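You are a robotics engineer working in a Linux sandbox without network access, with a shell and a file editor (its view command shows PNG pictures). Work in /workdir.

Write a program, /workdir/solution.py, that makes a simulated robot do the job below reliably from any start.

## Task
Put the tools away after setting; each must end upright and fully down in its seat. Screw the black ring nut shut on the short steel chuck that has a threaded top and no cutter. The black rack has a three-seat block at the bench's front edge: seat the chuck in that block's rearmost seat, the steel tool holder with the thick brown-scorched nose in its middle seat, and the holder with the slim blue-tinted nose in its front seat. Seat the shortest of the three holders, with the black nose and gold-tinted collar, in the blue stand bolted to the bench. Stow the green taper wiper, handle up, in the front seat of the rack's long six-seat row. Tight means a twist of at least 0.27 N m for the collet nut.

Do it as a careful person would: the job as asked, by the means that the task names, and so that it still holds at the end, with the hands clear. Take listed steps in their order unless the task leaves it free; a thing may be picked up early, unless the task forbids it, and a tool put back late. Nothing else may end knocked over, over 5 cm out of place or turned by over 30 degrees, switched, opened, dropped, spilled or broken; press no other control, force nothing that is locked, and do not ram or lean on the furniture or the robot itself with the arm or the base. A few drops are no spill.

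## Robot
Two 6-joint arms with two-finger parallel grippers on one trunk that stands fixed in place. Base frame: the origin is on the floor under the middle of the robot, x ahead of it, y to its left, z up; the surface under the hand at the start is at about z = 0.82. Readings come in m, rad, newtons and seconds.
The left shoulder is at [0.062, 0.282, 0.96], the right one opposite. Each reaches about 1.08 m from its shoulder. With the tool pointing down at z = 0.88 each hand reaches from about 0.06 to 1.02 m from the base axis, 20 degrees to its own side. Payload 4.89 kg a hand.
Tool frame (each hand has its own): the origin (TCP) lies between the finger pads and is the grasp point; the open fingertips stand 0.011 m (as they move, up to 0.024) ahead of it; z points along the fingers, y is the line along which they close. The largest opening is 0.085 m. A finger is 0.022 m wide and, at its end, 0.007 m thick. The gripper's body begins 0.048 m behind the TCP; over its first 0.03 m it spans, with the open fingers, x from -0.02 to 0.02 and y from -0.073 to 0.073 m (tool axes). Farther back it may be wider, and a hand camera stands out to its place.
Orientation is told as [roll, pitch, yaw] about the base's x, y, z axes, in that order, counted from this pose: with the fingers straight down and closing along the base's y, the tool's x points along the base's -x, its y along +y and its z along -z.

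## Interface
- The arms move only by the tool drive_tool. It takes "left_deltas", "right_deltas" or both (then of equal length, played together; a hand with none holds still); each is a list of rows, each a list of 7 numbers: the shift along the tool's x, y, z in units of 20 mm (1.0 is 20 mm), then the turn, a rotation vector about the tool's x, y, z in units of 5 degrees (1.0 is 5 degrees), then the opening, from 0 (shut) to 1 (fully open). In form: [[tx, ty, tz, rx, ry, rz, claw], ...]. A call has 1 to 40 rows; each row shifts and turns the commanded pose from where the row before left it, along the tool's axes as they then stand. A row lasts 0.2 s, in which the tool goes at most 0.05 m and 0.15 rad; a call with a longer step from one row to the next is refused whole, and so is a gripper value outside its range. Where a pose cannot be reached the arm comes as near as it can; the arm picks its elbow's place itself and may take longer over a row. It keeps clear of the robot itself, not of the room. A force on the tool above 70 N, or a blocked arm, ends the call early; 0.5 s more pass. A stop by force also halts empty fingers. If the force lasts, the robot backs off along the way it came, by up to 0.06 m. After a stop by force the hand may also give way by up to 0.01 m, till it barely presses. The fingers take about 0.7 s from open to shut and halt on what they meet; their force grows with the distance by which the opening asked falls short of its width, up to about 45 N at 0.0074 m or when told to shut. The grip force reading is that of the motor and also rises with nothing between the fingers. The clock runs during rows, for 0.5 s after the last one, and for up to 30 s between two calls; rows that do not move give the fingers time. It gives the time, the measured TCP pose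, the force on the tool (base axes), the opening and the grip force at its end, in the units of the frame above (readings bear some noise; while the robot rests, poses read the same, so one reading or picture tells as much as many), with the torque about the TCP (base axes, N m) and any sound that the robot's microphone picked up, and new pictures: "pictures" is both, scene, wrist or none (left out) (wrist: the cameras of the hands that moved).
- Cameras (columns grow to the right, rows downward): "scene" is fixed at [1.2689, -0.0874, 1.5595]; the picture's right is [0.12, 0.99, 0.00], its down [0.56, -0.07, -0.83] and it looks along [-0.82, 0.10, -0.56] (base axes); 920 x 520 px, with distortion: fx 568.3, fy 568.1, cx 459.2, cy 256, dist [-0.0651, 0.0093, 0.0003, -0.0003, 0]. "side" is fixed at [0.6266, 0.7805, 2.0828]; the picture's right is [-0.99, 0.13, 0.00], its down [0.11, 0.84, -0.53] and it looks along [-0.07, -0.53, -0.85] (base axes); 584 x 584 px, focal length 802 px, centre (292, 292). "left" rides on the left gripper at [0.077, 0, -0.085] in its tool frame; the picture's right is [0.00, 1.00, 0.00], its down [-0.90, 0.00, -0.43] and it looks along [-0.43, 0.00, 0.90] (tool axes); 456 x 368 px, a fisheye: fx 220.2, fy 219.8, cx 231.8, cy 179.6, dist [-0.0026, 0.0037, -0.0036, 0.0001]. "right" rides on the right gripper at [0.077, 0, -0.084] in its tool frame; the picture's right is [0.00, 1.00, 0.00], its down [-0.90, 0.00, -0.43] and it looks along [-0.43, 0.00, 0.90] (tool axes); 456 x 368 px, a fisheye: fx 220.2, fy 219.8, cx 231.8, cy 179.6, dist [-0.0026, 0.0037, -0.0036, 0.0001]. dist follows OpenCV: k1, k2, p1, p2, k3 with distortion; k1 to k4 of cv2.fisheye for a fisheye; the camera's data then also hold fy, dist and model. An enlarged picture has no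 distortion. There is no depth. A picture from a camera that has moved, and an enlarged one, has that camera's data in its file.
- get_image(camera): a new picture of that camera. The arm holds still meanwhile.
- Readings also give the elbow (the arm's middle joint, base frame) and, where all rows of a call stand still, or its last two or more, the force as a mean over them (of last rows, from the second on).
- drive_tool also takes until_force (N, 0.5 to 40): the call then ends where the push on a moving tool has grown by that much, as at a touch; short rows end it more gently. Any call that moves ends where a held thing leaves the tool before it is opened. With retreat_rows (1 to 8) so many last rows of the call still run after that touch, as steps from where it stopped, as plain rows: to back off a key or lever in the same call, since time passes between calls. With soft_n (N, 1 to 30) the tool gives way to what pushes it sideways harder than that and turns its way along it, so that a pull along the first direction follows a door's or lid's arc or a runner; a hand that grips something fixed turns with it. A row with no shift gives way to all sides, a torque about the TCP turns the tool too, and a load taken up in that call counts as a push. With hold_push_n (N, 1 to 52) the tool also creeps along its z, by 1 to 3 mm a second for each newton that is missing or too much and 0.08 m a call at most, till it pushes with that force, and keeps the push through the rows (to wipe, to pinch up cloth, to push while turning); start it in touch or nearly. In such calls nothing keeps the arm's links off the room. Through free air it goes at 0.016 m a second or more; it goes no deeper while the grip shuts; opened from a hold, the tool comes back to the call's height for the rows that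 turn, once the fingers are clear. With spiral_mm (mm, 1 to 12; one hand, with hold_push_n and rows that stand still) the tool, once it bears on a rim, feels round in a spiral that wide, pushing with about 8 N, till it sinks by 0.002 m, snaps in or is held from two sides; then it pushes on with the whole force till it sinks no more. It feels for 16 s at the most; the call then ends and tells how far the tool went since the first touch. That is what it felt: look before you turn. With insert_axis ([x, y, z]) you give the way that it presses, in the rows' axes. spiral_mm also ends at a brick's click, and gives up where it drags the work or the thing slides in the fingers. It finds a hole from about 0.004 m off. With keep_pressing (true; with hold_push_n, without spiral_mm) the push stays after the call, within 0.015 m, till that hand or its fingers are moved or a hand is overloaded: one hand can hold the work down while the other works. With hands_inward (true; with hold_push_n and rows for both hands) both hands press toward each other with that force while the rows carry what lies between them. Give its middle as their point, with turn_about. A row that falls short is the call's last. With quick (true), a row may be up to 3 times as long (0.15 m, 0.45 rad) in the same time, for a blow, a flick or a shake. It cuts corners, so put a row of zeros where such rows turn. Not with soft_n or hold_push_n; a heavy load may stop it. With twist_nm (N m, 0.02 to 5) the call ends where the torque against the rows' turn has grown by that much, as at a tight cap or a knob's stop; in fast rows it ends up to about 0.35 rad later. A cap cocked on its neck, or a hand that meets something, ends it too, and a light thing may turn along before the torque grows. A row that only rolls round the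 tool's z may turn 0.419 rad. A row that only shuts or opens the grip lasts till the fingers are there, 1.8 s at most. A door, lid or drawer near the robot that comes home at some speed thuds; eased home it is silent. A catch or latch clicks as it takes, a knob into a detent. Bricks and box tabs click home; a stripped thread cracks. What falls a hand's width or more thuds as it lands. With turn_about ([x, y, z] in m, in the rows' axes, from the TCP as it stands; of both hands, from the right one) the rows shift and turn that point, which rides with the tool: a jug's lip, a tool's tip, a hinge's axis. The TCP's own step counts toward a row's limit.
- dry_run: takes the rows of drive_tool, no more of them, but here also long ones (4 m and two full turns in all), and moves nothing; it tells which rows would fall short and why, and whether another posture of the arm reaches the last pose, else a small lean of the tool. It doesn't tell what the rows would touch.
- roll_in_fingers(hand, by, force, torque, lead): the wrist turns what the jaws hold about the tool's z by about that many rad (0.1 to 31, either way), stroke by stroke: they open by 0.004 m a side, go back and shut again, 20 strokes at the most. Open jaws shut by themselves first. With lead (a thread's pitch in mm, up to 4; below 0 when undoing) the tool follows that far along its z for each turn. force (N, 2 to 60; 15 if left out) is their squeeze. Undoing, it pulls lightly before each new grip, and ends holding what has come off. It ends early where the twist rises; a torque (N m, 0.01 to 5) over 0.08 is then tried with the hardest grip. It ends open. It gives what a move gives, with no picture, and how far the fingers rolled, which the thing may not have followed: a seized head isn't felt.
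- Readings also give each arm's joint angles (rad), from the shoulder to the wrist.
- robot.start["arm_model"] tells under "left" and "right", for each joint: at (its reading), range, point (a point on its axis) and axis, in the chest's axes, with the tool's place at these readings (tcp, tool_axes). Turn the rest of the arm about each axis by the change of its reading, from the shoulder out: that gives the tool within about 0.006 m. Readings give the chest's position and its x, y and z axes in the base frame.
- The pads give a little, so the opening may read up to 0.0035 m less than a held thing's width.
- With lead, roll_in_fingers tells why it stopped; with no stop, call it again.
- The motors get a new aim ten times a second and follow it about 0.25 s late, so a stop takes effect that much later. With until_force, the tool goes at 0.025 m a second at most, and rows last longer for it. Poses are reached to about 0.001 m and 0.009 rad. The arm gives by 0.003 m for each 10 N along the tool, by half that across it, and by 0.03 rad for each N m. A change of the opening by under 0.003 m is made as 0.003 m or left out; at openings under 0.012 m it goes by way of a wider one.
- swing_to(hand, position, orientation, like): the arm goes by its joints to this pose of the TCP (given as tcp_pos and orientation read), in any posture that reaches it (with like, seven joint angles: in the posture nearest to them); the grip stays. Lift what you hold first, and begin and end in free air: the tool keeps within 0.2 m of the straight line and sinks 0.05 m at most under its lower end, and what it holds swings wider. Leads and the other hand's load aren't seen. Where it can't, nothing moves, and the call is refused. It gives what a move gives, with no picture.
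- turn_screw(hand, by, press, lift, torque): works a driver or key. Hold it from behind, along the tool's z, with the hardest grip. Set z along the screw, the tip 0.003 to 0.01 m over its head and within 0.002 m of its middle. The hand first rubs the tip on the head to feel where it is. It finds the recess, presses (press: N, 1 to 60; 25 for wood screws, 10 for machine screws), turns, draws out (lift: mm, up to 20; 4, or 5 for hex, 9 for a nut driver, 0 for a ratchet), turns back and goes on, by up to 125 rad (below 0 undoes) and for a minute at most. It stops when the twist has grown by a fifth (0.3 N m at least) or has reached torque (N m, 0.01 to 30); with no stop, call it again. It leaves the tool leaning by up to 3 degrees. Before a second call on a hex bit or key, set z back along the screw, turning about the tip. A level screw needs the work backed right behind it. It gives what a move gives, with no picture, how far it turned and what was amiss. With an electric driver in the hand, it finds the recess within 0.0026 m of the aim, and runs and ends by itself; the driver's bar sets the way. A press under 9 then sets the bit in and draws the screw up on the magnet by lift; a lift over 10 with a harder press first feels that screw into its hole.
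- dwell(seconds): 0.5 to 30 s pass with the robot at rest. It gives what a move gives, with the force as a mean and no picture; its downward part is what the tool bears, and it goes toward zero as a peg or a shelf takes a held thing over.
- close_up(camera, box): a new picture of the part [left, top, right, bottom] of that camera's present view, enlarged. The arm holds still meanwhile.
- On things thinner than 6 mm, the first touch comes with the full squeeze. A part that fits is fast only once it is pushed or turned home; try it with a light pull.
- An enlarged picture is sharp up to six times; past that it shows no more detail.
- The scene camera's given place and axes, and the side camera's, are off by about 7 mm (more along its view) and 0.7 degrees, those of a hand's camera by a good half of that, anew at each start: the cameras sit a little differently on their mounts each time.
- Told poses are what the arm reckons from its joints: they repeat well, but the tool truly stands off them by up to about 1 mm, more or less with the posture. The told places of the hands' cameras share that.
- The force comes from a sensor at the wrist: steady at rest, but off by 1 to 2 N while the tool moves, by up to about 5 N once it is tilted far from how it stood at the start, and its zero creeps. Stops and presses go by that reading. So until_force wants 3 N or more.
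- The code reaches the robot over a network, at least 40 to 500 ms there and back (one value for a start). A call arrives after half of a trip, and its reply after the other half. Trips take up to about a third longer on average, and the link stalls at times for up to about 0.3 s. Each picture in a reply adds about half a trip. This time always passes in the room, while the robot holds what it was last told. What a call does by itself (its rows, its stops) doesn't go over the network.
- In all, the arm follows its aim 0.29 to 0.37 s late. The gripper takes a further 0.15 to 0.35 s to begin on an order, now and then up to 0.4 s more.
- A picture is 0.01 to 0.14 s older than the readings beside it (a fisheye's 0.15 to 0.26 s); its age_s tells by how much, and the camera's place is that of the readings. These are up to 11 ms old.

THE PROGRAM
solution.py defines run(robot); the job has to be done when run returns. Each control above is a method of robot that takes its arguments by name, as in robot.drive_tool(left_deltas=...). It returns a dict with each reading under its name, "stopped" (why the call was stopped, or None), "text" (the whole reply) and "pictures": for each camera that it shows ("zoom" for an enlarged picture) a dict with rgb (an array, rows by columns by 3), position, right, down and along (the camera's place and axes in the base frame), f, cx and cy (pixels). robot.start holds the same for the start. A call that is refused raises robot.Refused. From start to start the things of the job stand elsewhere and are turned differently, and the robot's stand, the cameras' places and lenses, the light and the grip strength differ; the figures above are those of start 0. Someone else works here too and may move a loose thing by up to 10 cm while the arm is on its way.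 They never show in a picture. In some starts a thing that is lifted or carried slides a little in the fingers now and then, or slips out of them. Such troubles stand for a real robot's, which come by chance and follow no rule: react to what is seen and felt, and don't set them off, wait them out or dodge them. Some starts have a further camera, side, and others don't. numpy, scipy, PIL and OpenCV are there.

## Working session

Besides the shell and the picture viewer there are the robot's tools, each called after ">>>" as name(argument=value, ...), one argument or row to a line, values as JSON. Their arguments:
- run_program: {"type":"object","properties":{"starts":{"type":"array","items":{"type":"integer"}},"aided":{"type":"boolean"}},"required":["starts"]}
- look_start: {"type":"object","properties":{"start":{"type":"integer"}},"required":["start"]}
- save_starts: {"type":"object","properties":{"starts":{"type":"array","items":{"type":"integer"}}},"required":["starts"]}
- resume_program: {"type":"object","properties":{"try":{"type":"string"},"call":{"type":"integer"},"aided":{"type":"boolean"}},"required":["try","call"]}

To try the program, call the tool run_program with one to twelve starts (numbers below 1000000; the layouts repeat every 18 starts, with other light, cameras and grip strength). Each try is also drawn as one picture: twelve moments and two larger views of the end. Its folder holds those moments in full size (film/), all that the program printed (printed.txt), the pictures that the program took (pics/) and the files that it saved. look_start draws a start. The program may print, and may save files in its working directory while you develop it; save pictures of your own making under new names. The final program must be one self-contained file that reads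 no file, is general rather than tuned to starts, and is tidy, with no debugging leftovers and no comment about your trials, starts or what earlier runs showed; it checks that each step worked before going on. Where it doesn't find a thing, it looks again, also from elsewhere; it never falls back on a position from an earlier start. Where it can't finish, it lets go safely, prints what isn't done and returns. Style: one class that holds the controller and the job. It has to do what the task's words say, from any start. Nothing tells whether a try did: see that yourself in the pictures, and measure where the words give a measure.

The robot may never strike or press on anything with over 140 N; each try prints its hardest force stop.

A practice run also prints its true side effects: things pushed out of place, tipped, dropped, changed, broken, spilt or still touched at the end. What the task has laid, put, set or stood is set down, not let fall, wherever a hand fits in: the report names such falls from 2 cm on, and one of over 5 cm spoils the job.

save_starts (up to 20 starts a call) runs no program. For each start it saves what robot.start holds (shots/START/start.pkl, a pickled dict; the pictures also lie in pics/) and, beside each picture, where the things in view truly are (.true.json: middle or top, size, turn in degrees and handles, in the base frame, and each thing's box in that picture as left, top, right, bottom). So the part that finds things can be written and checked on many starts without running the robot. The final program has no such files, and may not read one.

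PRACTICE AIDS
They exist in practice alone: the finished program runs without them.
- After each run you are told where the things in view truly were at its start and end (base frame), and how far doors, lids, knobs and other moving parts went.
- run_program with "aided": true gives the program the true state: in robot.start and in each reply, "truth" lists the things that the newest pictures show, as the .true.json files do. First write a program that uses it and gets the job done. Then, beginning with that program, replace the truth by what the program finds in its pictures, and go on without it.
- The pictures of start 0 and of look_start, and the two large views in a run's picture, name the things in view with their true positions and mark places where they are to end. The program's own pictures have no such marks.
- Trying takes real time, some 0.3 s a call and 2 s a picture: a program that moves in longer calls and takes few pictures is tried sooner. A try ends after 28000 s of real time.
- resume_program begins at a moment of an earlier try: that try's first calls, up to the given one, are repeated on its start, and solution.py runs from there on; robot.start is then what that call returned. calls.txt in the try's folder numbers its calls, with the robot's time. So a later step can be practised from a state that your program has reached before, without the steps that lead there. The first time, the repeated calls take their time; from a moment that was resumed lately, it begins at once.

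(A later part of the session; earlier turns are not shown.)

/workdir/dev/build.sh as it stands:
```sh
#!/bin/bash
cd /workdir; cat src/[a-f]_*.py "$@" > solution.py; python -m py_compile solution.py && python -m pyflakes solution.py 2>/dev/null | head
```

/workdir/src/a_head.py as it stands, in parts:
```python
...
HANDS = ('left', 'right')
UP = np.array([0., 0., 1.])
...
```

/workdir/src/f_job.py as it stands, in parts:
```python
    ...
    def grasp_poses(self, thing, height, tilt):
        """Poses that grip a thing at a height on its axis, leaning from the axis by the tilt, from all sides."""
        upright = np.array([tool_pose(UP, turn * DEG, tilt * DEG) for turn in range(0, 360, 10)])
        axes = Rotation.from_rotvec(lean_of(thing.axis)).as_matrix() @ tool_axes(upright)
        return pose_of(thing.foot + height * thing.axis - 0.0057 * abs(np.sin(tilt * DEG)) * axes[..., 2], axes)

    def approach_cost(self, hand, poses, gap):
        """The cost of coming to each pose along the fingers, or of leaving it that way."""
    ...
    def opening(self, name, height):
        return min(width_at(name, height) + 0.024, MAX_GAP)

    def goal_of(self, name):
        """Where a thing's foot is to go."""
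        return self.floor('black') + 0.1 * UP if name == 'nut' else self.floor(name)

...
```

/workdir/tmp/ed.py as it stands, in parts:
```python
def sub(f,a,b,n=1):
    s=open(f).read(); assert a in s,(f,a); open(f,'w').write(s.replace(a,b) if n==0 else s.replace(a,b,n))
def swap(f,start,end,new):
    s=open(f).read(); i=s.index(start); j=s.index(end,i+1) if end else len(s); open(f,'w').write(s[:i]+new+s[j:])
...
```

>>> run_program(
  starts=[0,1,2,3,4,5,6,7,8],
  aided=true,
)

```text
start 0: the program ran to its end; ended at 461 s after 214 calls; force stops 0; side effects: none; picture: runs/030_start0/film.png
truly, at the start (base frame, m): collet chuck middle [0.72, 0.12, 0.882], turned -90.0 degrees; taper wiper middle [0.467, 0.138, 0.873], turned 21.0 degrees; rack seat 7 top [0.47, 0.455, 1.008], turned -90.0 degrees; rack seat 3 top [0.654, 0.317, 1.008], turned -90.0 degrees; tool holder middle [0.523, -0.378, 0.907], turned 161.0 degrees; rack seat 2 top [0.549, 0.311, 1.008], turned -90.0 degrees; tool holder middle [0.513, -0.161, 0.912], turned 80.0 degrees; rack seat 1 top [0.462, 0.303, 1.008], turned -90.0 degrees; tool holder middle [0.546, 0.008, 0.897], turned 134.0 degrees; assembly stand top [0.72, 0.12, 0.832], turned -90.0 degrees
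truly, at the end (base frame, m): collet chuck middle [0.653, 0.317, 1.057], turned -84.0 degrees; taper wiper middle [0.47, 0.455, 1.064], turned 31.0 degrees; rack seat 7 top [0.47, 0.455, 1.008], turned -90.0 degrees; rack seat 3 top [0.654, 0.317, 1.008], turned -90.0 degrees; tool holder middle [0.549, 0.311, 1.095], turned -99.0 degrees; rack seat 2 top [0.549, 0.311, 1.008], turned -90.0 degrees; tool holder middle [0.463, 0.304, 1.1], turned 140.0 degrees; rack seat 1 top [0.462, 0.303, 1.008], turned -90.0 degrees; tool holder middle [0.72, 0.119, 0.91], turned 134.0 degrees; assembly stand top [0.72, 0.12, 0.832], turned -90.0 degrees
All is put away.
T0.44

start 1: the program ran to its end; ended at 555 s after 258 calls; force stops 0; side effects: none; picture: runs/030_start1/film.png
truly, at the start (base frame, m): collet chuck middle [0.72, 0.02, 0.882], turned -90.0 degrees; taper wiper middle [0.615, 0.004, 0.873], turned 161.0 degrees; rack seat 7 top [0.47, 0.355, 1.008], turned -90.0 degrees; rack seat 3 top [0.654, 0.217, 1.008], turned -90.0 degrees; tool holder middle [0.523, -0.465, 0.907], turned 117.0 degrees; rack seat 2 top [0.549, 0.211, 1.008], turned -90.0 degrees; tool holder middle [0.506, -0.244, 0.912], turned -88.0 degrees; rack seat 1 top [0.462, 0.203, 1.008], turned -90.0 degrees; tool holder middle [0.495, -0.11, 0.897], turned -90.0 degrees; assembly stand top [0.72, 0.02, 0.832], turned -90.0 degrees
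truly, at the end (base frame, m): collet chuck middle [0.654, 0.217, 1.057], turned -107.0 degrees; taper wiper middle [0.471, 0.355, 1.064], turned -61.0 degrees; rack seat 7 top [0.47, 0.355, 1.008], turned -90.0 degrees; rack seat 3 top [0.654, 0.217, 1.008], turned -90.0 degrees; tool holder middle [0.549, 0.211, 1.095], turned -141.0 degrees; rack seat 2 top [0.549, 0.211, 1.008], turned -90.0 degrees; tool holder middle [0.463, 0.203, 1.1], turned -17.0 degrees; rack seat 1 top [0.462, 0.203, 1.008], turned -90.0 degrees; tool holder middle [0.719, 0.02, 0.91], turned -100.0 degrees; assembly stand top [0.72, 0.02, 0.832], turned -90.0 degrees
truly, parts that move: bench scale tare button slides from 0 (shut) to 2 (open) mm: -0 at the start, -0 to -0 on the way, -0 at the end
All is put away.
T0.52; #195 taper wiper slipped; wiper@90

start 2: the program ran to its end; ended at 472 s after 217 calls; force stops 0; side effects: none; picture: runs/030_start2/film.png
truly, at the start (base frame, m): collet chuck middle [0.82, 0.12, 0.882], turned -90.0 degrees; taper wiper middle [0.654, 0.13, 0.873], turned -13.0 degrees; rack seat 7 top [0.57, 0.455, 1.008], turned -90.0 degrees; rack seat 3 top [0.754, 0.317, 1.008], turned -90.0 degrees; tool holder middle [0.612, -0.263, 0.907], turned 101.0 degrees; rack seat 2 top [0.649, 0.311, 1.008], turned -90.0 degrees; tool holder middle [0.621, -0.135, 0.912], turned 101.0 degrees; rack seat 1 top [0.562, 0.303, 1.008], turned -90.0 degrees; tool holder middle [0.614, -0.022, 0.897], turned 133.0 degrees; assembly stand top [0.82, 0.12, 0.832], turned -90.0 degrees
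truly, at the end (base frame, m): collet chuck middle [0.754, 0.316, 1.057], turned -111.0 degrees; taper wiper middle [0.57, 0.455, 1.064], turned -11.0 degrees; rack seat 7 top [0.57, 0.455, 1.008], turned -90.0 degrees; rack seat 3 top [0.754, 0.317, 1.008], turned -90.0 degrees; tool holder middle [0.65, 0.311, 1.095], turned -180.0 degrees; rack seat 2 top [0.649, 0.311, 1.008], turned -90.0 degrees; tool holder middle [0.563, 0.303, 1.1], turned 161.0 degrees; rack seat 1 top [0.562, 0.303, 1.008], turned -90.0 degrees; tool holder middle [0.82, 0.119, 0.91], turned -176.0 degrees; assembly stand top [0.82, 0.12, 0.832], turned -90.0 degrees
All is put away.
T0.49

start 3: the program ran to its end; ended at 450 s after 212 calls; force stops 0; side effects: none; picture: runs/030_start3/film.png
truly, at the start (base frame, m): collet chuck middle [0.72, 0.12, 0.882], turned -90.0 degrees; taper wiper middle [0.576, 0.123, 0.873], turned 111.0 degrees; rack seat 7 top [0.47, 0.455, 1.008], turned -90.0 degrees; rack seat 3 top [0.654, 0.317, 1.008], turned -90.0 degrees; tool holder middle [0.509, -0.265, 0.907], turned 47.0 degrees; rack seat 2 top [0.549, 0.311, 1.008], turned -90.0 degrees; tool holder middle [0.526, -0.122, 0.912], turned -99.0 degrees; rack seat 1 top [0.462, 0.303, 1.008], turned -90.0 degrees; tool holder middle [0.535, 0.003, 0.897], turned -52.0 degrees; assembly stand top [0.72, 0.12, 0.832], turned -90.0 degrees
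truly, at the end (base frame, m): collet chuck middle [0.654, 0.316, 1.057], turned -78.0 degrees; taper wiper middle [0.47, 0.455, 1.064], turned 121.0 degrees; rack seat 7 top [0.47, 0.455, 1.008], turned -90.0 degrees; rack seat 3 top [0.654, 0.317, 1.008], turned -90.0 degrees; tool holder middle [0.549, 0.312, 1.095], turned 127.0 degrees; rack seat 2 top [0.549, 0.311, 1.008], turned -90.0 degrees; tool holder middle [0.462, 0.304, 1.1], turned -39.0 degrees; rack seat 1 top [0.462, 0.303, 1.008], turned -90.0 degrees; tool holder middle [0.721, 0.12, 0.91], turned -52.0 degrees; assembly stand top [0.72, 0.12, 0.832], turned -90.0 degrees
All is put away.
T0.46

start 4: the program ran to its end; ended at 451 s after 213 calls; force stops 0; side effects: none; picture: runs/030_start4/film.png
truly, at the start (base frame, m): collet chuck middle [0.77, 0.07, 0.882], turned -90.0 degrees; taper wiper middle [0.537, 0.096, 0.873], turned -161.0 degrees; rack seat 7 top [0.52, 0.405, 1.008], turned -90.0 degrees; rack seat 3 top [0.704, 0.267, 1.008], turned -90.0 degrees; tool holder middle [0.57, -0.419, 0.907], turned -68.0 degrees; rack seat 2 top [0.599, 0.261, 1.008], turned -90.0 degrees; tool holder middle [0.559, -0.175, 0.912], turned -69.0 degrees; rack seat 1 top [0.512, 0.253, 1.008], turned -90.0 degrees; tool holder middle [0.562, -0.079, 0.897], turned 164.0 degrees; assembly stand top [0.77, 0.07, 0.832], turned -90.0 degrees
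truly, at the end (base frame, m): collet chuck middle [0.703, 0.267, 1.057], turned -88.0 degrees; taper wiper middle [0.521, 0.405, 1.064], turned -131.0 degrees; rack seat 7 top [0.52, 0.405, 1.008], turned -90.0 degrees; rack seat 3 top [0.704, 0.267, 1.008], turned -90.0 degrees; tool holder middle [0.6, 0.261, 1.095], turned 21.0 degrees; rack seat 2 top [0.599, 0.261, 1.008], turned -90.0 degrees; tool holder middle [0.512, 0.253, 1.1], turned -11.0 degrees; rack seat 1 top [0.512, 0.253, 1.008], turned -90.0 degrees; tool holder middle [0.77, 0.069, 0.91], turned 163.0 degrees; assembly stand top [0.77, 0.07, 0.832], turned -90.0 degrees
All is put away.
T0.48

start 5: the program ran to its end; ended at 460 s after 210 calls; force stops 0; side effects: none; picture: runs/030_start5/film.png
truly, at the start (base frame, m): collet chuck middle [0.77, 0.07, 0.882], turned -90.0 degrees; taper wiper middle [0.539, 0.07, 0.873], turned -6.0 degrees; rack seat 7 top [0.52, 0.405, 1.008], turned -90.0 degrees; rack seat 3 top [0.704, 0.267, 1.008], turned -90.0 degrees; tool holder middle [0.557, -0.393, 0.907], turned 169.0 degrees; rack seat 2 top [0.599, 0.261, 1.008], turned -90.0 degrees; tool holder middle [0.585, -0.175, 0.912], turned 12.0 degrees; rack seat 1 top [0.512, 0.253, 1.008], turned -90.0 degrees; tool holder middle [0.599, -0.079, 0.897], turned 177.0 degrees; assembly stand top [0.77, 0.07, 0.832], turned -90.0 degrees
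truly, at the end (base frame, m): collet chuck middle [0.704, 0.267, 1.057], turned -87.0 degrees; taper wiper middle [0.52, 0.405, 1.064], turned -36.0 degrees; rack seat 7 top [0.52, 0.405, 1.008], turned -90.0 degrees; rack seat 3 top [0.704, 0.267, 1.008], turned -90.0 degrees; tool holder middle [0.599, 0.261, 1.095], turned -101.0 degrees; rack seat 2 top [0.599, 0.261, 1.008], turned -90.0 degrees; tool holder middle [0.512, 0.254, 1.1], turned 72.0 degrees; rack seat 1 top [0.512, 0.253, 1.008], turned -90.0 degrees; tool holder middle [0.77, 0.07, 0.91], turned 177.0 degrees; assembly stand top [0.77, 0.07, 0.832], turned -90.0 degrees
All is put away.
T0.48

start 6: the program ran to its end; ended at 672 s after 326 calls; force stops 0; side effects: none; picture: runs/030_start6/film.png
truly, at the start (base frame, m): collet chuck middle [0.77, 0.07, 0.882], turned -90.0 degrees; taper wiper middle [0.545, 0.037, 0.873], turned 70.0 degrees; rack seat 7 top [0.52, 0.405, 1.008], turned -90.0 degrees; rack seat 3 top [0.704, 0.267, 1.008], turned -90.0 degrees; tool holder middle [0.563, -0.372, 0.907], turned -168.0 degrees; rack seat 2 top [0.599, 0.261, 1.008], turned -90.0 degrees; tool holder middle [0.582, -0.167, 0.912], turned -20.0 degrees; rack seat 1 top [0.512, 0.253, 1.008], turned -90.0 degrees; tool holder middle [0.556, -0.067, 0.897], turned 99.0 degrees; assembly stand top [0.77, 0.07, 0.832], turned -90.0 degrees; collet nut middle [0.67, -0.15, 0.831], turned -90.0 degrees; tube cap middle [0.75, -0.27, 0.906], turned -90.0 degrees
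truly, at the end (base frame, m): collet chuck middle [0.704, 0.267, 1.057], turned -80.0 degrees; taper wiper middle [0.52, 0.405, 1.064], turned 103.0 degrees; rack seat 7 top [0.52, 0.405, 1.008], turned -90.0 degrees; rack seat 3 top [0.704, 0.267, 1.008], turned -90.0 degrees; tool holder middle [0.6, 0.26, 1.095], turned -81.0 degrees; rack seat 2 top [0.599, 0.261, 1.008], turned -90.0 degrees; tool holder middle [0.512, 0.253, 1.1], turned 40.0 degrees; rack seat 1 top [0.512, 0.253, 1.008], turned -90.0 degrees; tool holder middle [0.77, 0.069, 0.91], turned 99.0 degrees; assembly stand top [0.77, 0.07, 0.832], turned -90.0 degrees
truly, parts that move: measure button slides from 0 (shut) to 4 (open) mm: -0 at the start, -0 to -0 on the way, -0 at the end; runout button slides from 0 (shut) to 4 (open) mm: -0 at the start, -0 to -0 on the way, -0 at the end; cool button slides from 0 (shut) to 4 (open) mm: -0 at the start, -0 to -0 on the way, -0 at the end; main switch turns from 0 (shut) to 90 (open) degrees: 90 at the start, 90 to 90 on the way, 90 at the end; clamp switch turns from 0 (shut) to 90 (open) degrees: 0 at the start, 0 to 0 on the way, 0 at the end; print button slides from 0 (shut) to 4 (open) mm: -0 at the start, -0 to -0 on the way, -0 at the end
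All is put away.
T0.43; #125 brown-nosed holder slipped; brown@90; #165 brown-nosed holder slipped; brown@91; #184 brown-nosed holder slipped; brown@90; #282 taper wiper has moved; wiper moved 0.06

start 7: the program ran to its end; ended at 469 s after 218 calls; force stops 0; side effects: none; picture: runs/030_start7/film.png
truly, at the start (base frame, m): collet chuck middle [0.77, 0.07, 0.882], turned -90.0 degrees; taper wiper middle [0.455, 0.042, 0.873], turned -87.0 degrees; rack seat 7 top [0.52, 0.405, 1.008], turned -90.0 degrees; rack seat 3 top [0.704, 0.267, 1.008], turned -90.0 degrees; tool holder middle [0.581, -0.404, 0.907], turned -171.0 degrees; rack seat 2 top [0.599, 0.261, 1.008], turned -90.0 degrees; tool holder middle [0.575, -0.2, 0.912], turned -90.0 degrees; rack seat 1 top [0.512, 0.253, 1.008], turned -90.0 degrees; tool holder middle [0.619, -0.048, 0.897], turned -114.0 degrees; assembly stand top [0.77, 0.07, 0.832], turned -90.0 degrees; tube cap middle [0.75, -0.27, 0.906], turned -90.0 degrees; collet nut middle [0.67, -0.15, 0.831], turned -90.0 degrees; end mill tube middle [0.75, -0.27, 0.866], turned -90.0 degrees; 12 mm end mill middle [0.77, -0.149, 0.869], turned -50.0 degrees; 12 mm end mill middle [0.77, -0.111, 0.869], turned -70.0 degrees; 12 mm end mill middle [0.77, -0.073, 0.869], turned -90.0 degrees
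truly, at the end (base frame, m): collet chuck middle [0.704, 0.267, 1.057], turned -87.0 degrees; taper wiper middle [0.52, 0.405, 1.064], turned -57.0 degrees; rack seat 7 top [0.52, 0.405, 1.008], turned -90.0 degrees; rack seat 3 top [0.704, 0.267, 1.008], turned -90.0 degrees; tool holder middle [0.6, 0.261, 1.095], turned -81.0 degrees; rack seat 2 top [0.599, 0.261, 1.008], turned -90.0 degrees; tool holder middle [0.513, 0.254, 1.1], turned -30.0 degrees; rack seat 1 top [0.512, 0.253, 1.008], turned -90.0 degrees; tool holder middle [0.77, 0.07, 0.91], turned -113.0 degrees; assembly stand top [0.77, 0.07, 0.832], turned -90.0 degrees
All is put away.
T0.53

start 8: the program ran to its end; ended at 550 s after 257 calls; force stops 0; side effects: none; picture: runs/030_start8/film.png
truly, at the start (base frame, m): collet chuck middle [0.77, 0.07, 0.882], turned -90.0 degrees; taper wiper middle [0.505, 0.082, 0.873], turned -140.0 degrees; rack seat 7 top [0.52, 0.405, 1.008], turned -90.0 degrees; rack seat 3 top [0.704, 0.267, 1.008], turned -90.0 degrees; tool holder middle [0.582, -0.286, 0.907], turned 110.0 degrees; rack seat 2 top [0.599, 0.261, 1.008], turned -90.0 degrees; tool holder middle [0.57, -0.17, 0.912], turned -176.0 degrees; rack seat 1 top [0.512, 0.253, 1.008], turned -90.0 degrees; tool holder middle [0.576, -0.076, 0.897], turned -10.0 degrees; assembly stand top [0.77, 0.07, 0.832], turned -90.0 degrees
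truly, at the end (base frame, m): collet chuck middle [0.705, 0.266, 1.057], turned -93.0 degrees; taper wiper middle [0.52, 0.405, 1.064], turned -111.0 degrees; rack seat 7 top [0.52, 0.405, 1.008], turned -90.0 degrees; rack seat 3 top [0.704, 0.267, 1.008], turned -90.0 degrees; tool holder middle [0.599, 0.261, 1.095], turned 171.0 degrees; rack seat 2 top [0.599, 0.261, 1.008], turned -90.0 degrees; tool holder middle [0.512, 0.254, 1.1], turned -116.0 degrees; rack seat 1 top [0.512, 0.253, 1.008], turned -90.0 degrees; tool holder middle [0.77, 0.069, 0.91], turned -125.0 degrees; assembly stand top [0.77, 0.07, 0.832], turned -90.0 degrees
All is put away.
T0.47; #167 black-nosed holder slipped; black@89
```

```bash
cd /workdir && awk '/located wiper/{f=1} f' runs/030_start1/log.txt | cut -c1-230 | head -50; echo; awk '/located wiper/{f=1} f' runs/030_start0/log.txt | cut -c1-230 | head -32
```

```text
#183 located wiper [0.614 0.004 0.82 ] [0. 0. 1.] 0.58 err [-0.7  0.5  0.5] tilt 0.0 true 0
   #184 t395 l 1  [0.6129, 0.0586, 1.0764] [  0.  -20.2 -86.7] F [-0.9, -1.3, 1.7] T [0.24, -0.07, 0.03] gap 0.0467 0.1 
   #185 t401 l 23  [0.5353, -0.041, 1.2265] [  0.1 -60.3  29.9] F [-1.2, -1.4, 0.0] T [0.18, -0.01, 0.15] gap 0.0467 0.0 
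   #186 t403 l 10  [0.5357, -0.0413, 0.9344] [  0.1 -60.3  29.9] F [-0.8, -2.2, 0.7] T [0.19, 0.11, 0.28] gap 0.0467 0.1 
#187 look 55 recheck<recheck
#187 recheck wiper [0.3 0.1 0. ] err [-0.4  0.5  0.5] tilt 0.0 true 0
   #188 t405 l 5  [0.577, -0.0169, 0.9081] [  0.4 -59.7  29.8] F [-0.7, -2.3, 0.2] T [0.22, 0.03, 0.29] gap 0.0467 0.1 
#189 look 56 recheck<recheck
#189 recheck wiper [-1.  -0.2  0. ] err [-1.4  0.3  0.5] tilt 0.0 true 0
   #190 t408 l 12 {'until_force': 7} [0.6095, 0.0022, 0.8841] [ -0.9 -60.   30.9] F [-0.9, -2.3, -0.1] T [0.25, -0.01, 0.29] gap 0.0467 0.2 
   #191 t410 l 2  [0.6096, 0.0022, 0.885] [  0.  -60.2  30.1] F [-0.4, -2.4, -0.6] T [0.28, -0.02, 0.31] gap 0.0467 0.0 
   #192 t412 l 1  [0.6096, 0.0022, 0.8849] [  0.4 -59.8  29.4] F [-0.7, -1.8, -0.3] T [0.25, -0.02, 0.25] gap 0.0232 34.0 
   #193 t414 l 6  [0.6098, 0.0025, 0.9049] [  0.3 -59.8  29.4] F [-0.6, -2.1, -1.3] T [0.26, -0.03, 0.25] gap 0.0232 34.0 
#194 look 57 look_at_held<look_at_held
#194 held wiper shift [-0.3  0.6  0.5] turn 0.3 err [-1.2  0.4  0.5] tilt 0.3 true 0
   #195 t417 l 21  [0.6091, 0.0021, 1.0758] [  0.4 -59.8  29.4] F [-0.6, -2.3, -0.6] T [0.28, -0.03, 0.26] gap 0.0 27.2 stopped in row 10 (left hand): the held thing left the tool; the commanded pose is now the heard: thud
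#195 MISHAP the taper wiper slipped in the fingers
   #197 t420 l 1  [0.6093, 0.0019, 1.0759] [  0.3 -59.8  29.4] F [-0.5, -2.4, -0.9] T [0.32, -0.07, 0.3] gap 0.0496 0.1 
   #198 t423 l 11  [0.5602, -0.0066, 1.0531] [  0.2 -20.   13.2] F [-0.3, -0.2, 0.2] T [0.07, 0.0, 0.03] gap 0.0496 0.1 
#199 look 58 look_around<locate
   #200 t425 l 5  [0.5598, -0.0071, 1.1026] [  0.2 -20.   13.2] F [-0.9, -0.5, -0.4] T [0.08, -0.12, 0.02] gap 0.0496 0.1 
   #201 t429 l 16  [0.6107, 0.0587, 1.1026] [  0.2 -20.  -86.7] F [-0.5, -0.8, 1.6] T [0.16, -0.03, 0.03] gap 0.0496 0.1 
   #202 t431 l 5  [0.6106, 0.0586, 1.0526] [  0.2 -20.1 -86.7] F [0.0, -0.8, 1.8] T [0.18, 0.05, 0.0] gap 0.0496 0.0 
#203 look 59 look_around<locate
#203 located wiper [0.614 0.034 0.85 ] [-0.982 -0.187 -0.006] 0.54 err [-0.3  0.2 -0.2] tilt 90.3 true 90
   #204 t435 l 11  [0.5615, 0.0917, 1.35] [  0.  -20.2 -87. ] F [-0.1, -0.4, 1.3] T [0.11, 0.03, -0.01] gap 0.0496 0.1 
   #205 t440 l 17  [0.3529, 0.5811, 1.3314] [ 0.1  0.3 -0.3] F [-0.2, -0.5, -0.1] T [0.05, -0.02, 0.01] gap 0.0496 0.2 
   #206 t440 r 1  [0.3028, -0.5205, 1.2708] [0.2 0.1 0.2] F [-0.4, -0.6, 0.4] T [0.07, -0.05, -0.01] gap 0.0573 0.0 
   #207 t445 r 19  [0.4568, 0.0035, 0.9375] [  1.2 -37.2  10.1] F [-0.1, -0.8, -0.9] T [0.12, -0.06, 0.05] gap 0.0573 0.1 
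#208 look 60 recheck<recheck
#208 recheck wiper [ 3.1 -0.4  0. ] err [ 2.8 -0.2 -0.2] tilt 90.3 true 90
   #209 t447 r 5  [0.4927, 0.0092, 0.8939] [  0.5 -37.6  10.5] F [-0.1, -0.6, -0.9] T [0.09, -0.07, 0.03] gap 0.0573 0.0 
#210 look 61 recheck<recheck
#210 recheck wiper [0.7 0.3 0. ] err [ 3.5  0.1 -0.2] tilt 90.3 true 90
   #211 t450 r 12 {'until_force': 7} [0.5206, 0.0148, 0.8583] [  1.2 -37.   10. ] F [-0.4, -0.7, -0.1] T [0.1, -0.04, 0.04] gap 0.0573 0.0 
   #212 t452 r 1  [0.5205, 0.0146, 0.8584] [  1.2 -37.   10. ] F [-0.7, -0.9, 0.0] T [0.11, -0.05, 0.05] gap 0.0336 33.6 
   #213 t454 r 6  [0.5204, 0.0146, 0.878] [  1.2 -36.9  10. ] F [-0.6, -0.9, -1.8] T [0.15, -0.1, 0.02] gap 0.0336 33.9 
   #214 t457 r 7  [0.5202, 0.0143, 0.9556] [  1.2 -37.   10. ] F [-0.4, -0.4, -1.9] T [0.08, -0.08, -0.03] gap 0.0336 33.5 
   #215 t465 r 39  [0.5623, 0.0309, 0.9557] [  0.5  53.  -59.6] F [-0.6, -1.4, 2.5] T [-0.23, -0.23, -0.11] gap 0.0336 33.5 
#216 look 62 look_at_held<look_at_held
#216 held wiper shift [-0.2  0.9 -1.2] turn 0.4 err [ 1.3 -0.8 -2.6] tilt 0.8 true 1
   #217 t469 r 20 {'until_force': 6} [0.5628, 0.0307, 0.9166] [  0.5  53.  -59.6] F [-0.2, -0.2, 3.9] T [-0.25, -0.12, -0.02] gap 0.0336 34.0 stopped in row 12 (right hand): the force on the tool changed by as much as was asked; t
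   #218 t470 r 1  [0.5628, 0.0306, 0.9166] [  0.5  53.  -59.6] F [-0.1, -0.8, 2.7] T [-0.22, -0.16, -0.04] gap 0.0579 0.0 
   #219 t472 r 8  [0.6026, -0.0389, 0.9762] [  0.4  53.1 -59.6] F [0.2, -0.5, 1.7] T [-0.15, -0.05, 0.0] gap 0.0579 0.0 
   #220 t477 r 19  [0.5053, 0.0452, 1.0747] [  0.  -19.8  -7.7] F [-0.1, -0.7, -0.3] T [0.12, -0.03, 0.01] gap 0.0579 0.0 
#221 look 63 look_around<locate
   #222 t481 r 15  [0.5201, -0.059, 1.0524] [ -0.1 -34.9  67.4] F [-0.6, -0.4, 0.3] T [0.03, -0.02, -0.04] gap 0.0579 0.1 
#223 look 64 look_around<locate
#223 located wiper [0.561 0.039 0.82 ] [-0. -0.  1.] 0.65 err [1.1 0.1 0.5] tilt 0.0 true 0
   #224 t483 r 1  [0.5201, -0.059, 1.0524] [ -0.1 -34.9  67.4] F [-0.5, -0.7, -0.1] T [0.1, -0.03, -0.03] gap 0.0467 0.2 

#181 located wiper [0.467 0.138 0.82 ] [0. 0. 1.] 0.55 err [ 0.3 -0.3  0.5] tilt 0.0 true 0
   #182 t390 l 1  [0.4669, 0.1359, 1.0837] [  0.4  -5.1 -84.7] F [0.1, 0.6, 0.9] T [-0.1, 0.01, -0.01] gap 0.0473 0.2 
   #183 t396 l 25  [0.3879, 0.093, 0.9351] [  0.2 -60.   29.6] F [1.6, 2.5, 0.8] T [-0.15, 0.25, -0.15] gap 0.0473 0.0 
#184 look 55 recheck<recheck
#184 recheck wiper [ 0.6  0.3 -0. ] err [0.9 0.1 0.5] tilt 0.0 true 0
   #185 t398 l 5  [0.4303, 0.1169, 0.9073] [  0.2 -59.9  29.5] F [2.1, 2.4, 0.8] T [-0.14, 0.27, -0.1] gap 0.0473 0.0 
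#186 look 56 recheck<recheck
#186 recheck wiper [ 0.1  0.5 -0. ] err [1.  0.6 0.5] tilt 0.0 true 0
   #187 t401 l 12 {'until_force': 7} [0.464, 0.1368, 0.8849] [  0.2 -59.9  30. ] F [1.5, 2.7, 0.9] T [-0.17, 0.24, -0.17] gap 0.0473 0.0 
   #188 t403 l 1  [0.4639, 0.1367, 0.8849] [  0.2 -59.9  30.1] F [1.6, 2.5, 0.6] T [-0.15, 0.2, -0.14] gap 0.0228 45.4 
   #189 t405 l 6  [0.4642, 0.1368, 0.9043] [  0.3 -59.9  30. ] F [1.8, 2.7, -0.8] T [-0.11, 0.19, -0.17] gap 0.0228 44.6 
#190 look 57 look_at_held<look_at_held
#190 held wiper shift [-0.7  0.3  0.6] turn 1.1 err [0.8 0.3 0.2] tilt 1.1 true 0
   #191 t411 l 21  [0.4631, 0.1378, 1.2891] [  0.2 -59.9  30. ] F [2.0, 2.8, -0.4] T [-0.14, 0.23, -0.17] gap 0.0228 44.7 
   #192 t415 l 18  [0.4668, 0.4524, 1.2888] [ -0.1 -59.   40.6] F [1.9, 2.3, -0.5] T [-0.11, 0.22, -0.04] gap 0.0228 45.2 
   #193 t418 l 10  [0.4674, 0.4523, 1.1392] [ -0.1 -59.   40.6] F [2.2, 2.4, -0.1] T [-0.15, 0.29, -0.01] gap 0.0228 45.0 
#194 look 58 look_at_held<look_at_held
#194 held wiper shift [ 0.5 -0.   0.1] turn 0.8 err [ 0.8  1.7 -0.4] tilt 0.6 true 1
   #195 t420 l 5  [0.4682, 0.452, 1.1137] [  0.4 -59.4  40. ] F [2.5, 2.4, -0.2] T [-0.13, 0.29, 0.01] gap 0.0228 44.6 
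   #196 t423 l 15 {'until_force': 6} [0.4678, 0.4522, 1.0751] [  0.  -60.   40.4] F [2.5, 2.1, 1.2] T [-0.12, 0.25, -0.03] gap 0.0228 45.1 stopped in row 13 (left hand): the force on the tool changed by as much as was asked; the 
   #197 t425 l 1  [0.4678, 0.4522, 1.0752] [  0.7 -59.7  39.8] F [2.1, 2.4, 1.0] T [-0.17, 0.3, -0.03] gap 0.0497 0.1 
   #198 t428 l 8  [0.4025, 0.3971, 1.1259] [  0.8 -59.7  39.8] F [2.3, 2.5, 0.0] T [-0.09, 0.24, -0.02] gap 0.0497 0.0 
#199 look 59 stow<f
#199 seated wiper True 0.46 [0.7 1.6 2.2] err [ 1.9  0.6 -0.3] tilt 0.5 true 0
   #200 t430 l 6  [0.4024, 0.397, 1.2413] [  0.8 -59.7  39.8] F [1.9, 2.6, 0.0] T [-0.11, 0.18, -0.08] gap 0.0497 0.0 
   #201 t432 l 9  [0.5907, 0.2625, 1.2418] [ -0.2 -34.7  40.3] F [1.1, 1.9, 0.4] T [-0.21, 0.18, -0.04] gap 0.0497 0.1 
   #202 t434 l 2  [0.5904, 0.2625, 1.2219] [ -0.3 -34.7  40.3] F [1.3, 1.8, 0.7] T [-0.19, 0.22, -0.02] gap 0.0497 0.0 
#203 look 60 look_around<check_seated
#203 seated chuck True 0.32 [0.3 0.6 0.4] err [1.7 0.3 0.4] tilt 0.2 true 0
   #204 t437 l 13  [0.3497, 0.5799, 1.3309] [ 0.2 -0.1  0. ] F [1.0, 0.5, 1.0] T [-0.07, 0.13, -0.01] gap 0.0497 0.1 
   #205 t442 r 21  [0.4805, 0.2086, 1.2285] [ -0.2 -50.   56.5] F [-0.5, -0.9, 0.7] T [0.01, -0.05, 0.0] gap 0.0588 0.1 
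#206 look 61 look_around<check_seated
```

View /workdir/runs/030_start1/film.png

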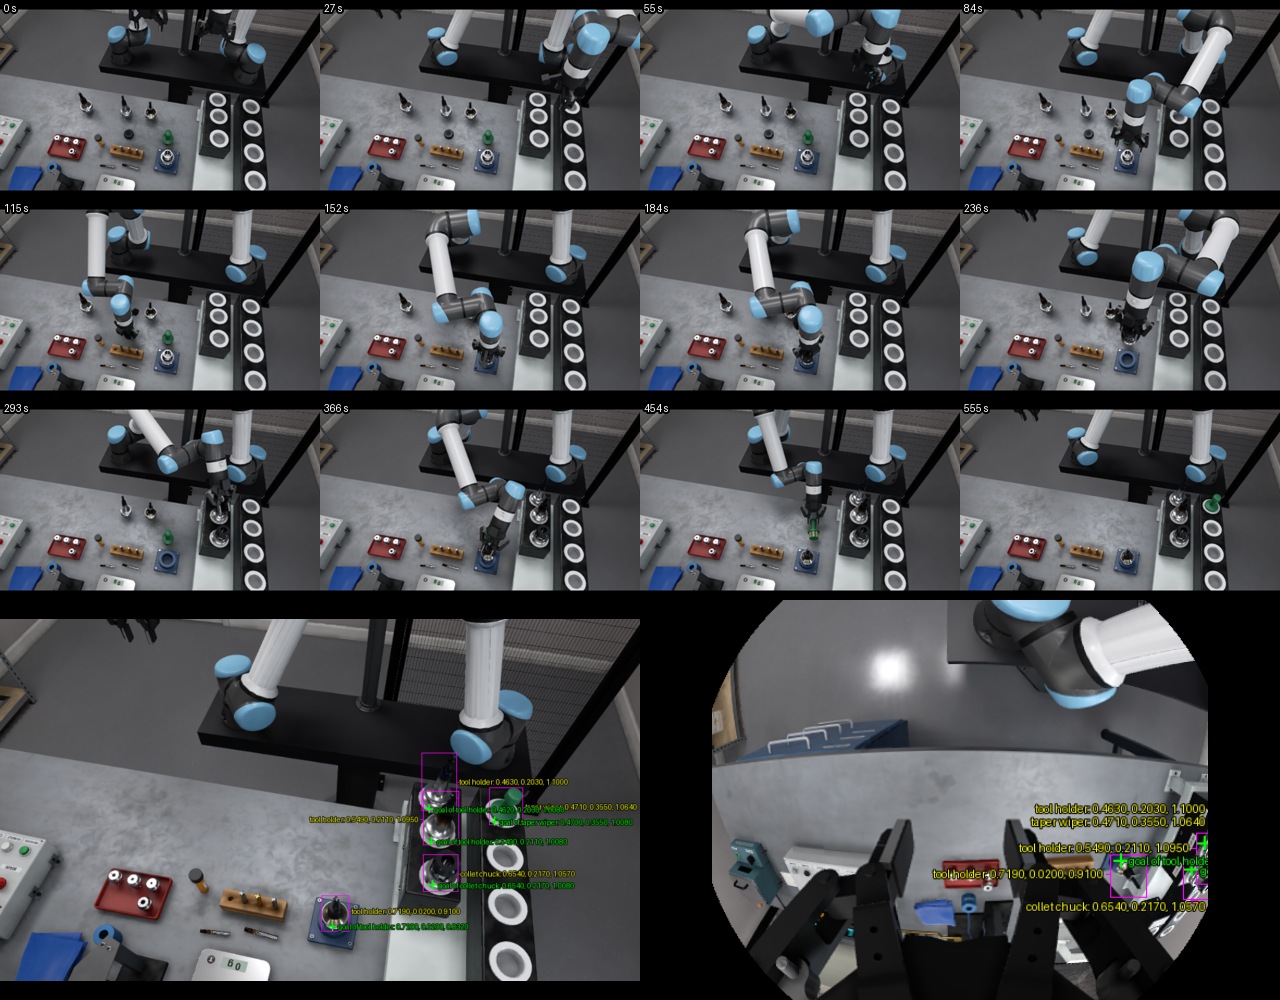

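```bash
cd /workdir && diff -u tmp/src_bak029/e_class.py src/e_class.py; diff -u tmp/src_bak029/f_job.py src/f_job.py; cat tmp/ed.py
```

```text
--- tmp/src_bak029/e_class.py	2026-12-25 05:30:08.623695900 +0000
+++ src/e_class.py	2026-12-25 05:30:08.707056895 +0000
@@ -6,9 +6,11 @@
 ORDER = ('chuck', *HOLDERS, 'wiper')
 WORDS = {'nut': 'the collet nut', 'bare chuck': 'the chuck', 'chuck': 'the chuck', 'brown': 'the brown-nosed holder',
          'blue': 'the blue-nosed holder', 'black': 'the black-nosed holder', 'wiper': 'the taper wiper'}
-# Where an upright thing is gripped: height over its foot (m), and the leans of the tool (degrees) that clear its top.
-GRIPS = {'nut': (0.024, [0]), 'chuck': (0.084, [0, 15, 30]), 'brown': (0.100, [45]), 'blue': (0.117, [45]),
-         'black': (0.084, [45]), 'wiper': (0.090, [0, 15, 30, 45])}
+# Grips on an upright thing: height over its foot (m), a lean of the tool (degrees) that clears its top, and a cost.
+# The wiper is best held by its neck, with its knob resting on the fingers.
+GRIPS = {'nut': [(0.024, 0, 0)], 'chuck': [(0.084, lean, lean / 50) for lean in (0, 15, 30)],
+         'brown': [(0.1, 45, 0)], 'blue': [(0.117, 45, 0)], 'black': [(0.084, 45, 0)],
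+         'wiper': [(0.0625, 60, 0)] + [(0.09, lean, 5 + lean / 50) for lean in (0, 15, 30, 45)]}
 # Where a fallen thing is gripped to stand it up: height over its foot (m), and leans of the tool from its axis
 # (below 0 with the camera toward its top). The long holders are taken above their centre of mass, so that they
 # swing toward upright if they swing.
@@ -56,6 +58,7 @@
         self.seats = {}                 # name -> middle of the rim of the seat that it belongs in
         self.turned = None              # how far the nut has been turned since it was set on the thread
         self.front = None               # the rack's front seat, from which the work area is measured out
+        self.bench_colour = None
         self.cells = self.heights = np.zeros(0)
         self.fixtures = np.zeros((1, 3))
         self.obstacles = cKDTree(self.fixtures)
@@ -117,7 +120,9 @@
         """Gathers the rack, the clutter on the bench and the job's things into one cloud of points."""
         levels = np.arange(0.005, 0.4, 0.01)
         core = cv2.erode(self.heights, np.ones((3, 3)))
-        heights = np.where(core > 0.03, cv2.dilate(self.heights, np.ones((3, 3))) + 0.015, core).ravel()
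+        slim = cv2.morphologyEx(self.heights, cv2.MORPH_OPEN, np.ones((2, 2)))
+        heights = np.where(core > 0.03, cv2.dilate(self.heights, np.ones((3, 3))) + 0.015, core)
+        heights = np.maximum(heights, np.where(np.minimum(slim, self.heights) > 0.06, self.heights, 0)).ravel()
         clutter = (self.cells.reshape(-1, 1, 3) + levels[:, None] * UP)[levels < heights[:, None]]
         things = [skin(thing.name, thing.foot, thing.axis) for thing in self.things.values()]
         self.obstacles = cKDTree(np.vstack([self.fixtures, clutter, *things]))
@@ -256,7 +261,7 @@
         picture = self.robot.get_image(camera=self.hand)['pictures'][self.hand]
         view = make_view(picture, self.pose, self.gap, self.mount[self.hand])
         if self.front is not None:
-            read_colours(view, self.area(0.01, (-0.06, -0.8), (0.4, -0.1)))
+            read_colours(view, self.area(0.01, (-0.06, -0.8), (0.4, -0.1)), self.bench_colour)
         return view
 
     def area(self, step, low=(-0.1, -0.95), high=(0.6, -0.03)):
@@ -294,6 +299,7 @@
             eyes = poses[:, :3] + tool_axes(poses) @ LENS
             sight = self.obstacles.query(target + chain(0.3, 0.9, 16)[:, None, None] * (eyes - target))[0].min(0)
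             cost = self.awkwardness(poses) + 3 * ramp(sight, 0.035, 0.01) + np.abs(poses[:, 4] + 20 * DEG)
+            cost[self.room(poses)[0].min(1) < 0.015] = np.inf
             while len(views) < count and np.isfinite(cost).any():
                 best = np.argmin(cost + 0.3 * np.abs(poses[:, 5] - self.pose[5]))
                 self.travel(poses[best])
@@ -497,6 +503,7 @@
         self.fixtures = np.vstack([solid(np.r_[self.front[:2], BENCH], *box) for box in RACK])
         self.obstacles = cKDTree(self.fixtures)
         views = [read_colours(view, self.area(0.01)) for view in views + more]
+        self.bench_colour = np.median([view.bench for view in views], axis=0)
 
         seen = []
         for far in (False, True, False):
--- tmp/src_bak029/f_job.py	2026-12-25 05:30:08.623838900 +0000
+++ src/f_job.py	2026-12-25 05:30:08.710094595 +0000
@@ -30,14 +30,12 @@
 
     def plan_grasp(self, thing):
         """Cost, hand, pose and height of the best grip on an upright thing, with an eye on putting it at its goal."""
-        height, tilts = GRIPS[thing.name]
-        gap = self.opening(thing.name, height)
         there = SimpleNamespace(foot=self.goal_of(thing.name), axis=UP)
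         rise = max(there.foot[2] - thing.foot[2], 0) + 0.07
         options = []
-        for hand, tilt in product(HANDS, tilts):
-            poses = self.grasp_poses(thing, height, tilt)
-            cost = (self.approach_cost(hand, poses, gap) + 0.02 * tilt + 0.5 * (hand != self.hand)
+        for hand, (height, tilt, cost) in product(HANDS, GRIPS[thing.name]):
+            poses, gap = self.grasp_poses(thing, height, tilt), self.opening(thing.name, height)
+            cost = (cost + self.approach_cost(hand, poses, gap) + 0.5 * (hand != self.hand)
                     + np.minimum(self.awkwardness(shifted(poses, rise * UP), gap, hand) / 2, 2))
             then = self.placing_cost(hand, self.grasp_poses(there, height, tilt), gap).min()
             options.append((cost.min() + min(then, 50), hand, poses[cost.argmin()], height))
@@ -214,6 +212,10 @@
             if self.held.axis @ axis > np.cos(4 * DEG):
                 break
         self.lower(0.08)
+        if height_over_bench(self.held_thing()) > 0.02:
+            mishap = self.snagged('something is in the way of ' + WORDS[self.held.name], self.pose)
+            self.move(shifted(self.pose, 0.03 * UP))
+            raise mishap
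         self.release()
 
     def recover(self):
def sub(f,a,b,n=1):
    s=open(f).read(); assert a in s,(f,a); open(f,'w').write(s.replace(a,b) if n==0 else s.replace(a,b,n))
def swap(f,start,end,new):
    s=open(f).read(); i=s.index(start); j=s.index(end,i+1) if end else len(s); open(f,'w').write(s[:i]+new+s[j:])
E='src/e_class.py'; F='src/f_job.py'; D='src/d_things.py'; C='src/c_vis.py'; B='src/b_kin.py'
```

```bash
cd /workdir && cp -r src tmp/src_bak030 && python - <<'EOF'
exec(open('tmp/ed.py').read())
swap(E,"# Grips on an upright thing","# Where a fallen thing is gripped","""# Where an upright thing is gripped: height over its foot (m), and the leans of the tool (degrees) that clear its top.
GRIPS = {'nut': (0.024, [0]), 'chuck': (0.084, [0, 15, 30]), 'brown': (0.100, [45]), 'blue': (0.117, [45]),
         'black': (0.084, [45]), 'wiper': (0.090, [0, 15, 30, 45])}
""")
sub(F,"""        there = SimpleNamespace(foot=self.goal_of(thing.name), axis=UP)
""","""        height, tilts = GRIPS[thing.name]
        gap = self.opening(thing.name, height)
        there = SimpleNamespace(foot=self.goal_of(thing.name), axis=UP)
""")
sub(F,"""        for hand, (height, tilt, cost) in product(HANDS, GRIPS[thing.name]):
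            poses, gap = self.grasp_poses(thing, height, tilt), self.opening(thing.name, height)
            cost = (cost + self.approach_cost(hand, poses, gap) + 0.5 * (hand != self.hand)
""","""        for hand, tilt in product(HANDS, tilts):
            poses = self.grasp_poses(thing, height, tilt)
            cost = (self.approach_cost(hand, poses, gap) + 0.02 * tilt + 0.5 * (hand != self.hand)
""")
EOF
diff -u tmp/src_bak029/f_job.py src/f_job.py; dev/build.sh dev/hooks.py
```

```text
--- tmp/src_bak029/f_job.py	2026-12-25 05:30:08.623838900 +0000
+++ src/f_job.py	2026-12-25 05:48:47.597760084 +0000
@@ -214,6 +214,10 @@
             if self.held.axis @ axis > np.cos(4 * DEG):
                 break
         self.lower(0.08)
+        if height_over_bench(self.held_thing()) > 0.02:
+            mishap = self.snagged('something is in the way of ' + WORDS[self.held.name], self.pose)
+            self.move(shifted(self.pose, 0.03 * UP))
+            raise mishap
         self.release()
 
     def recover(self):
```

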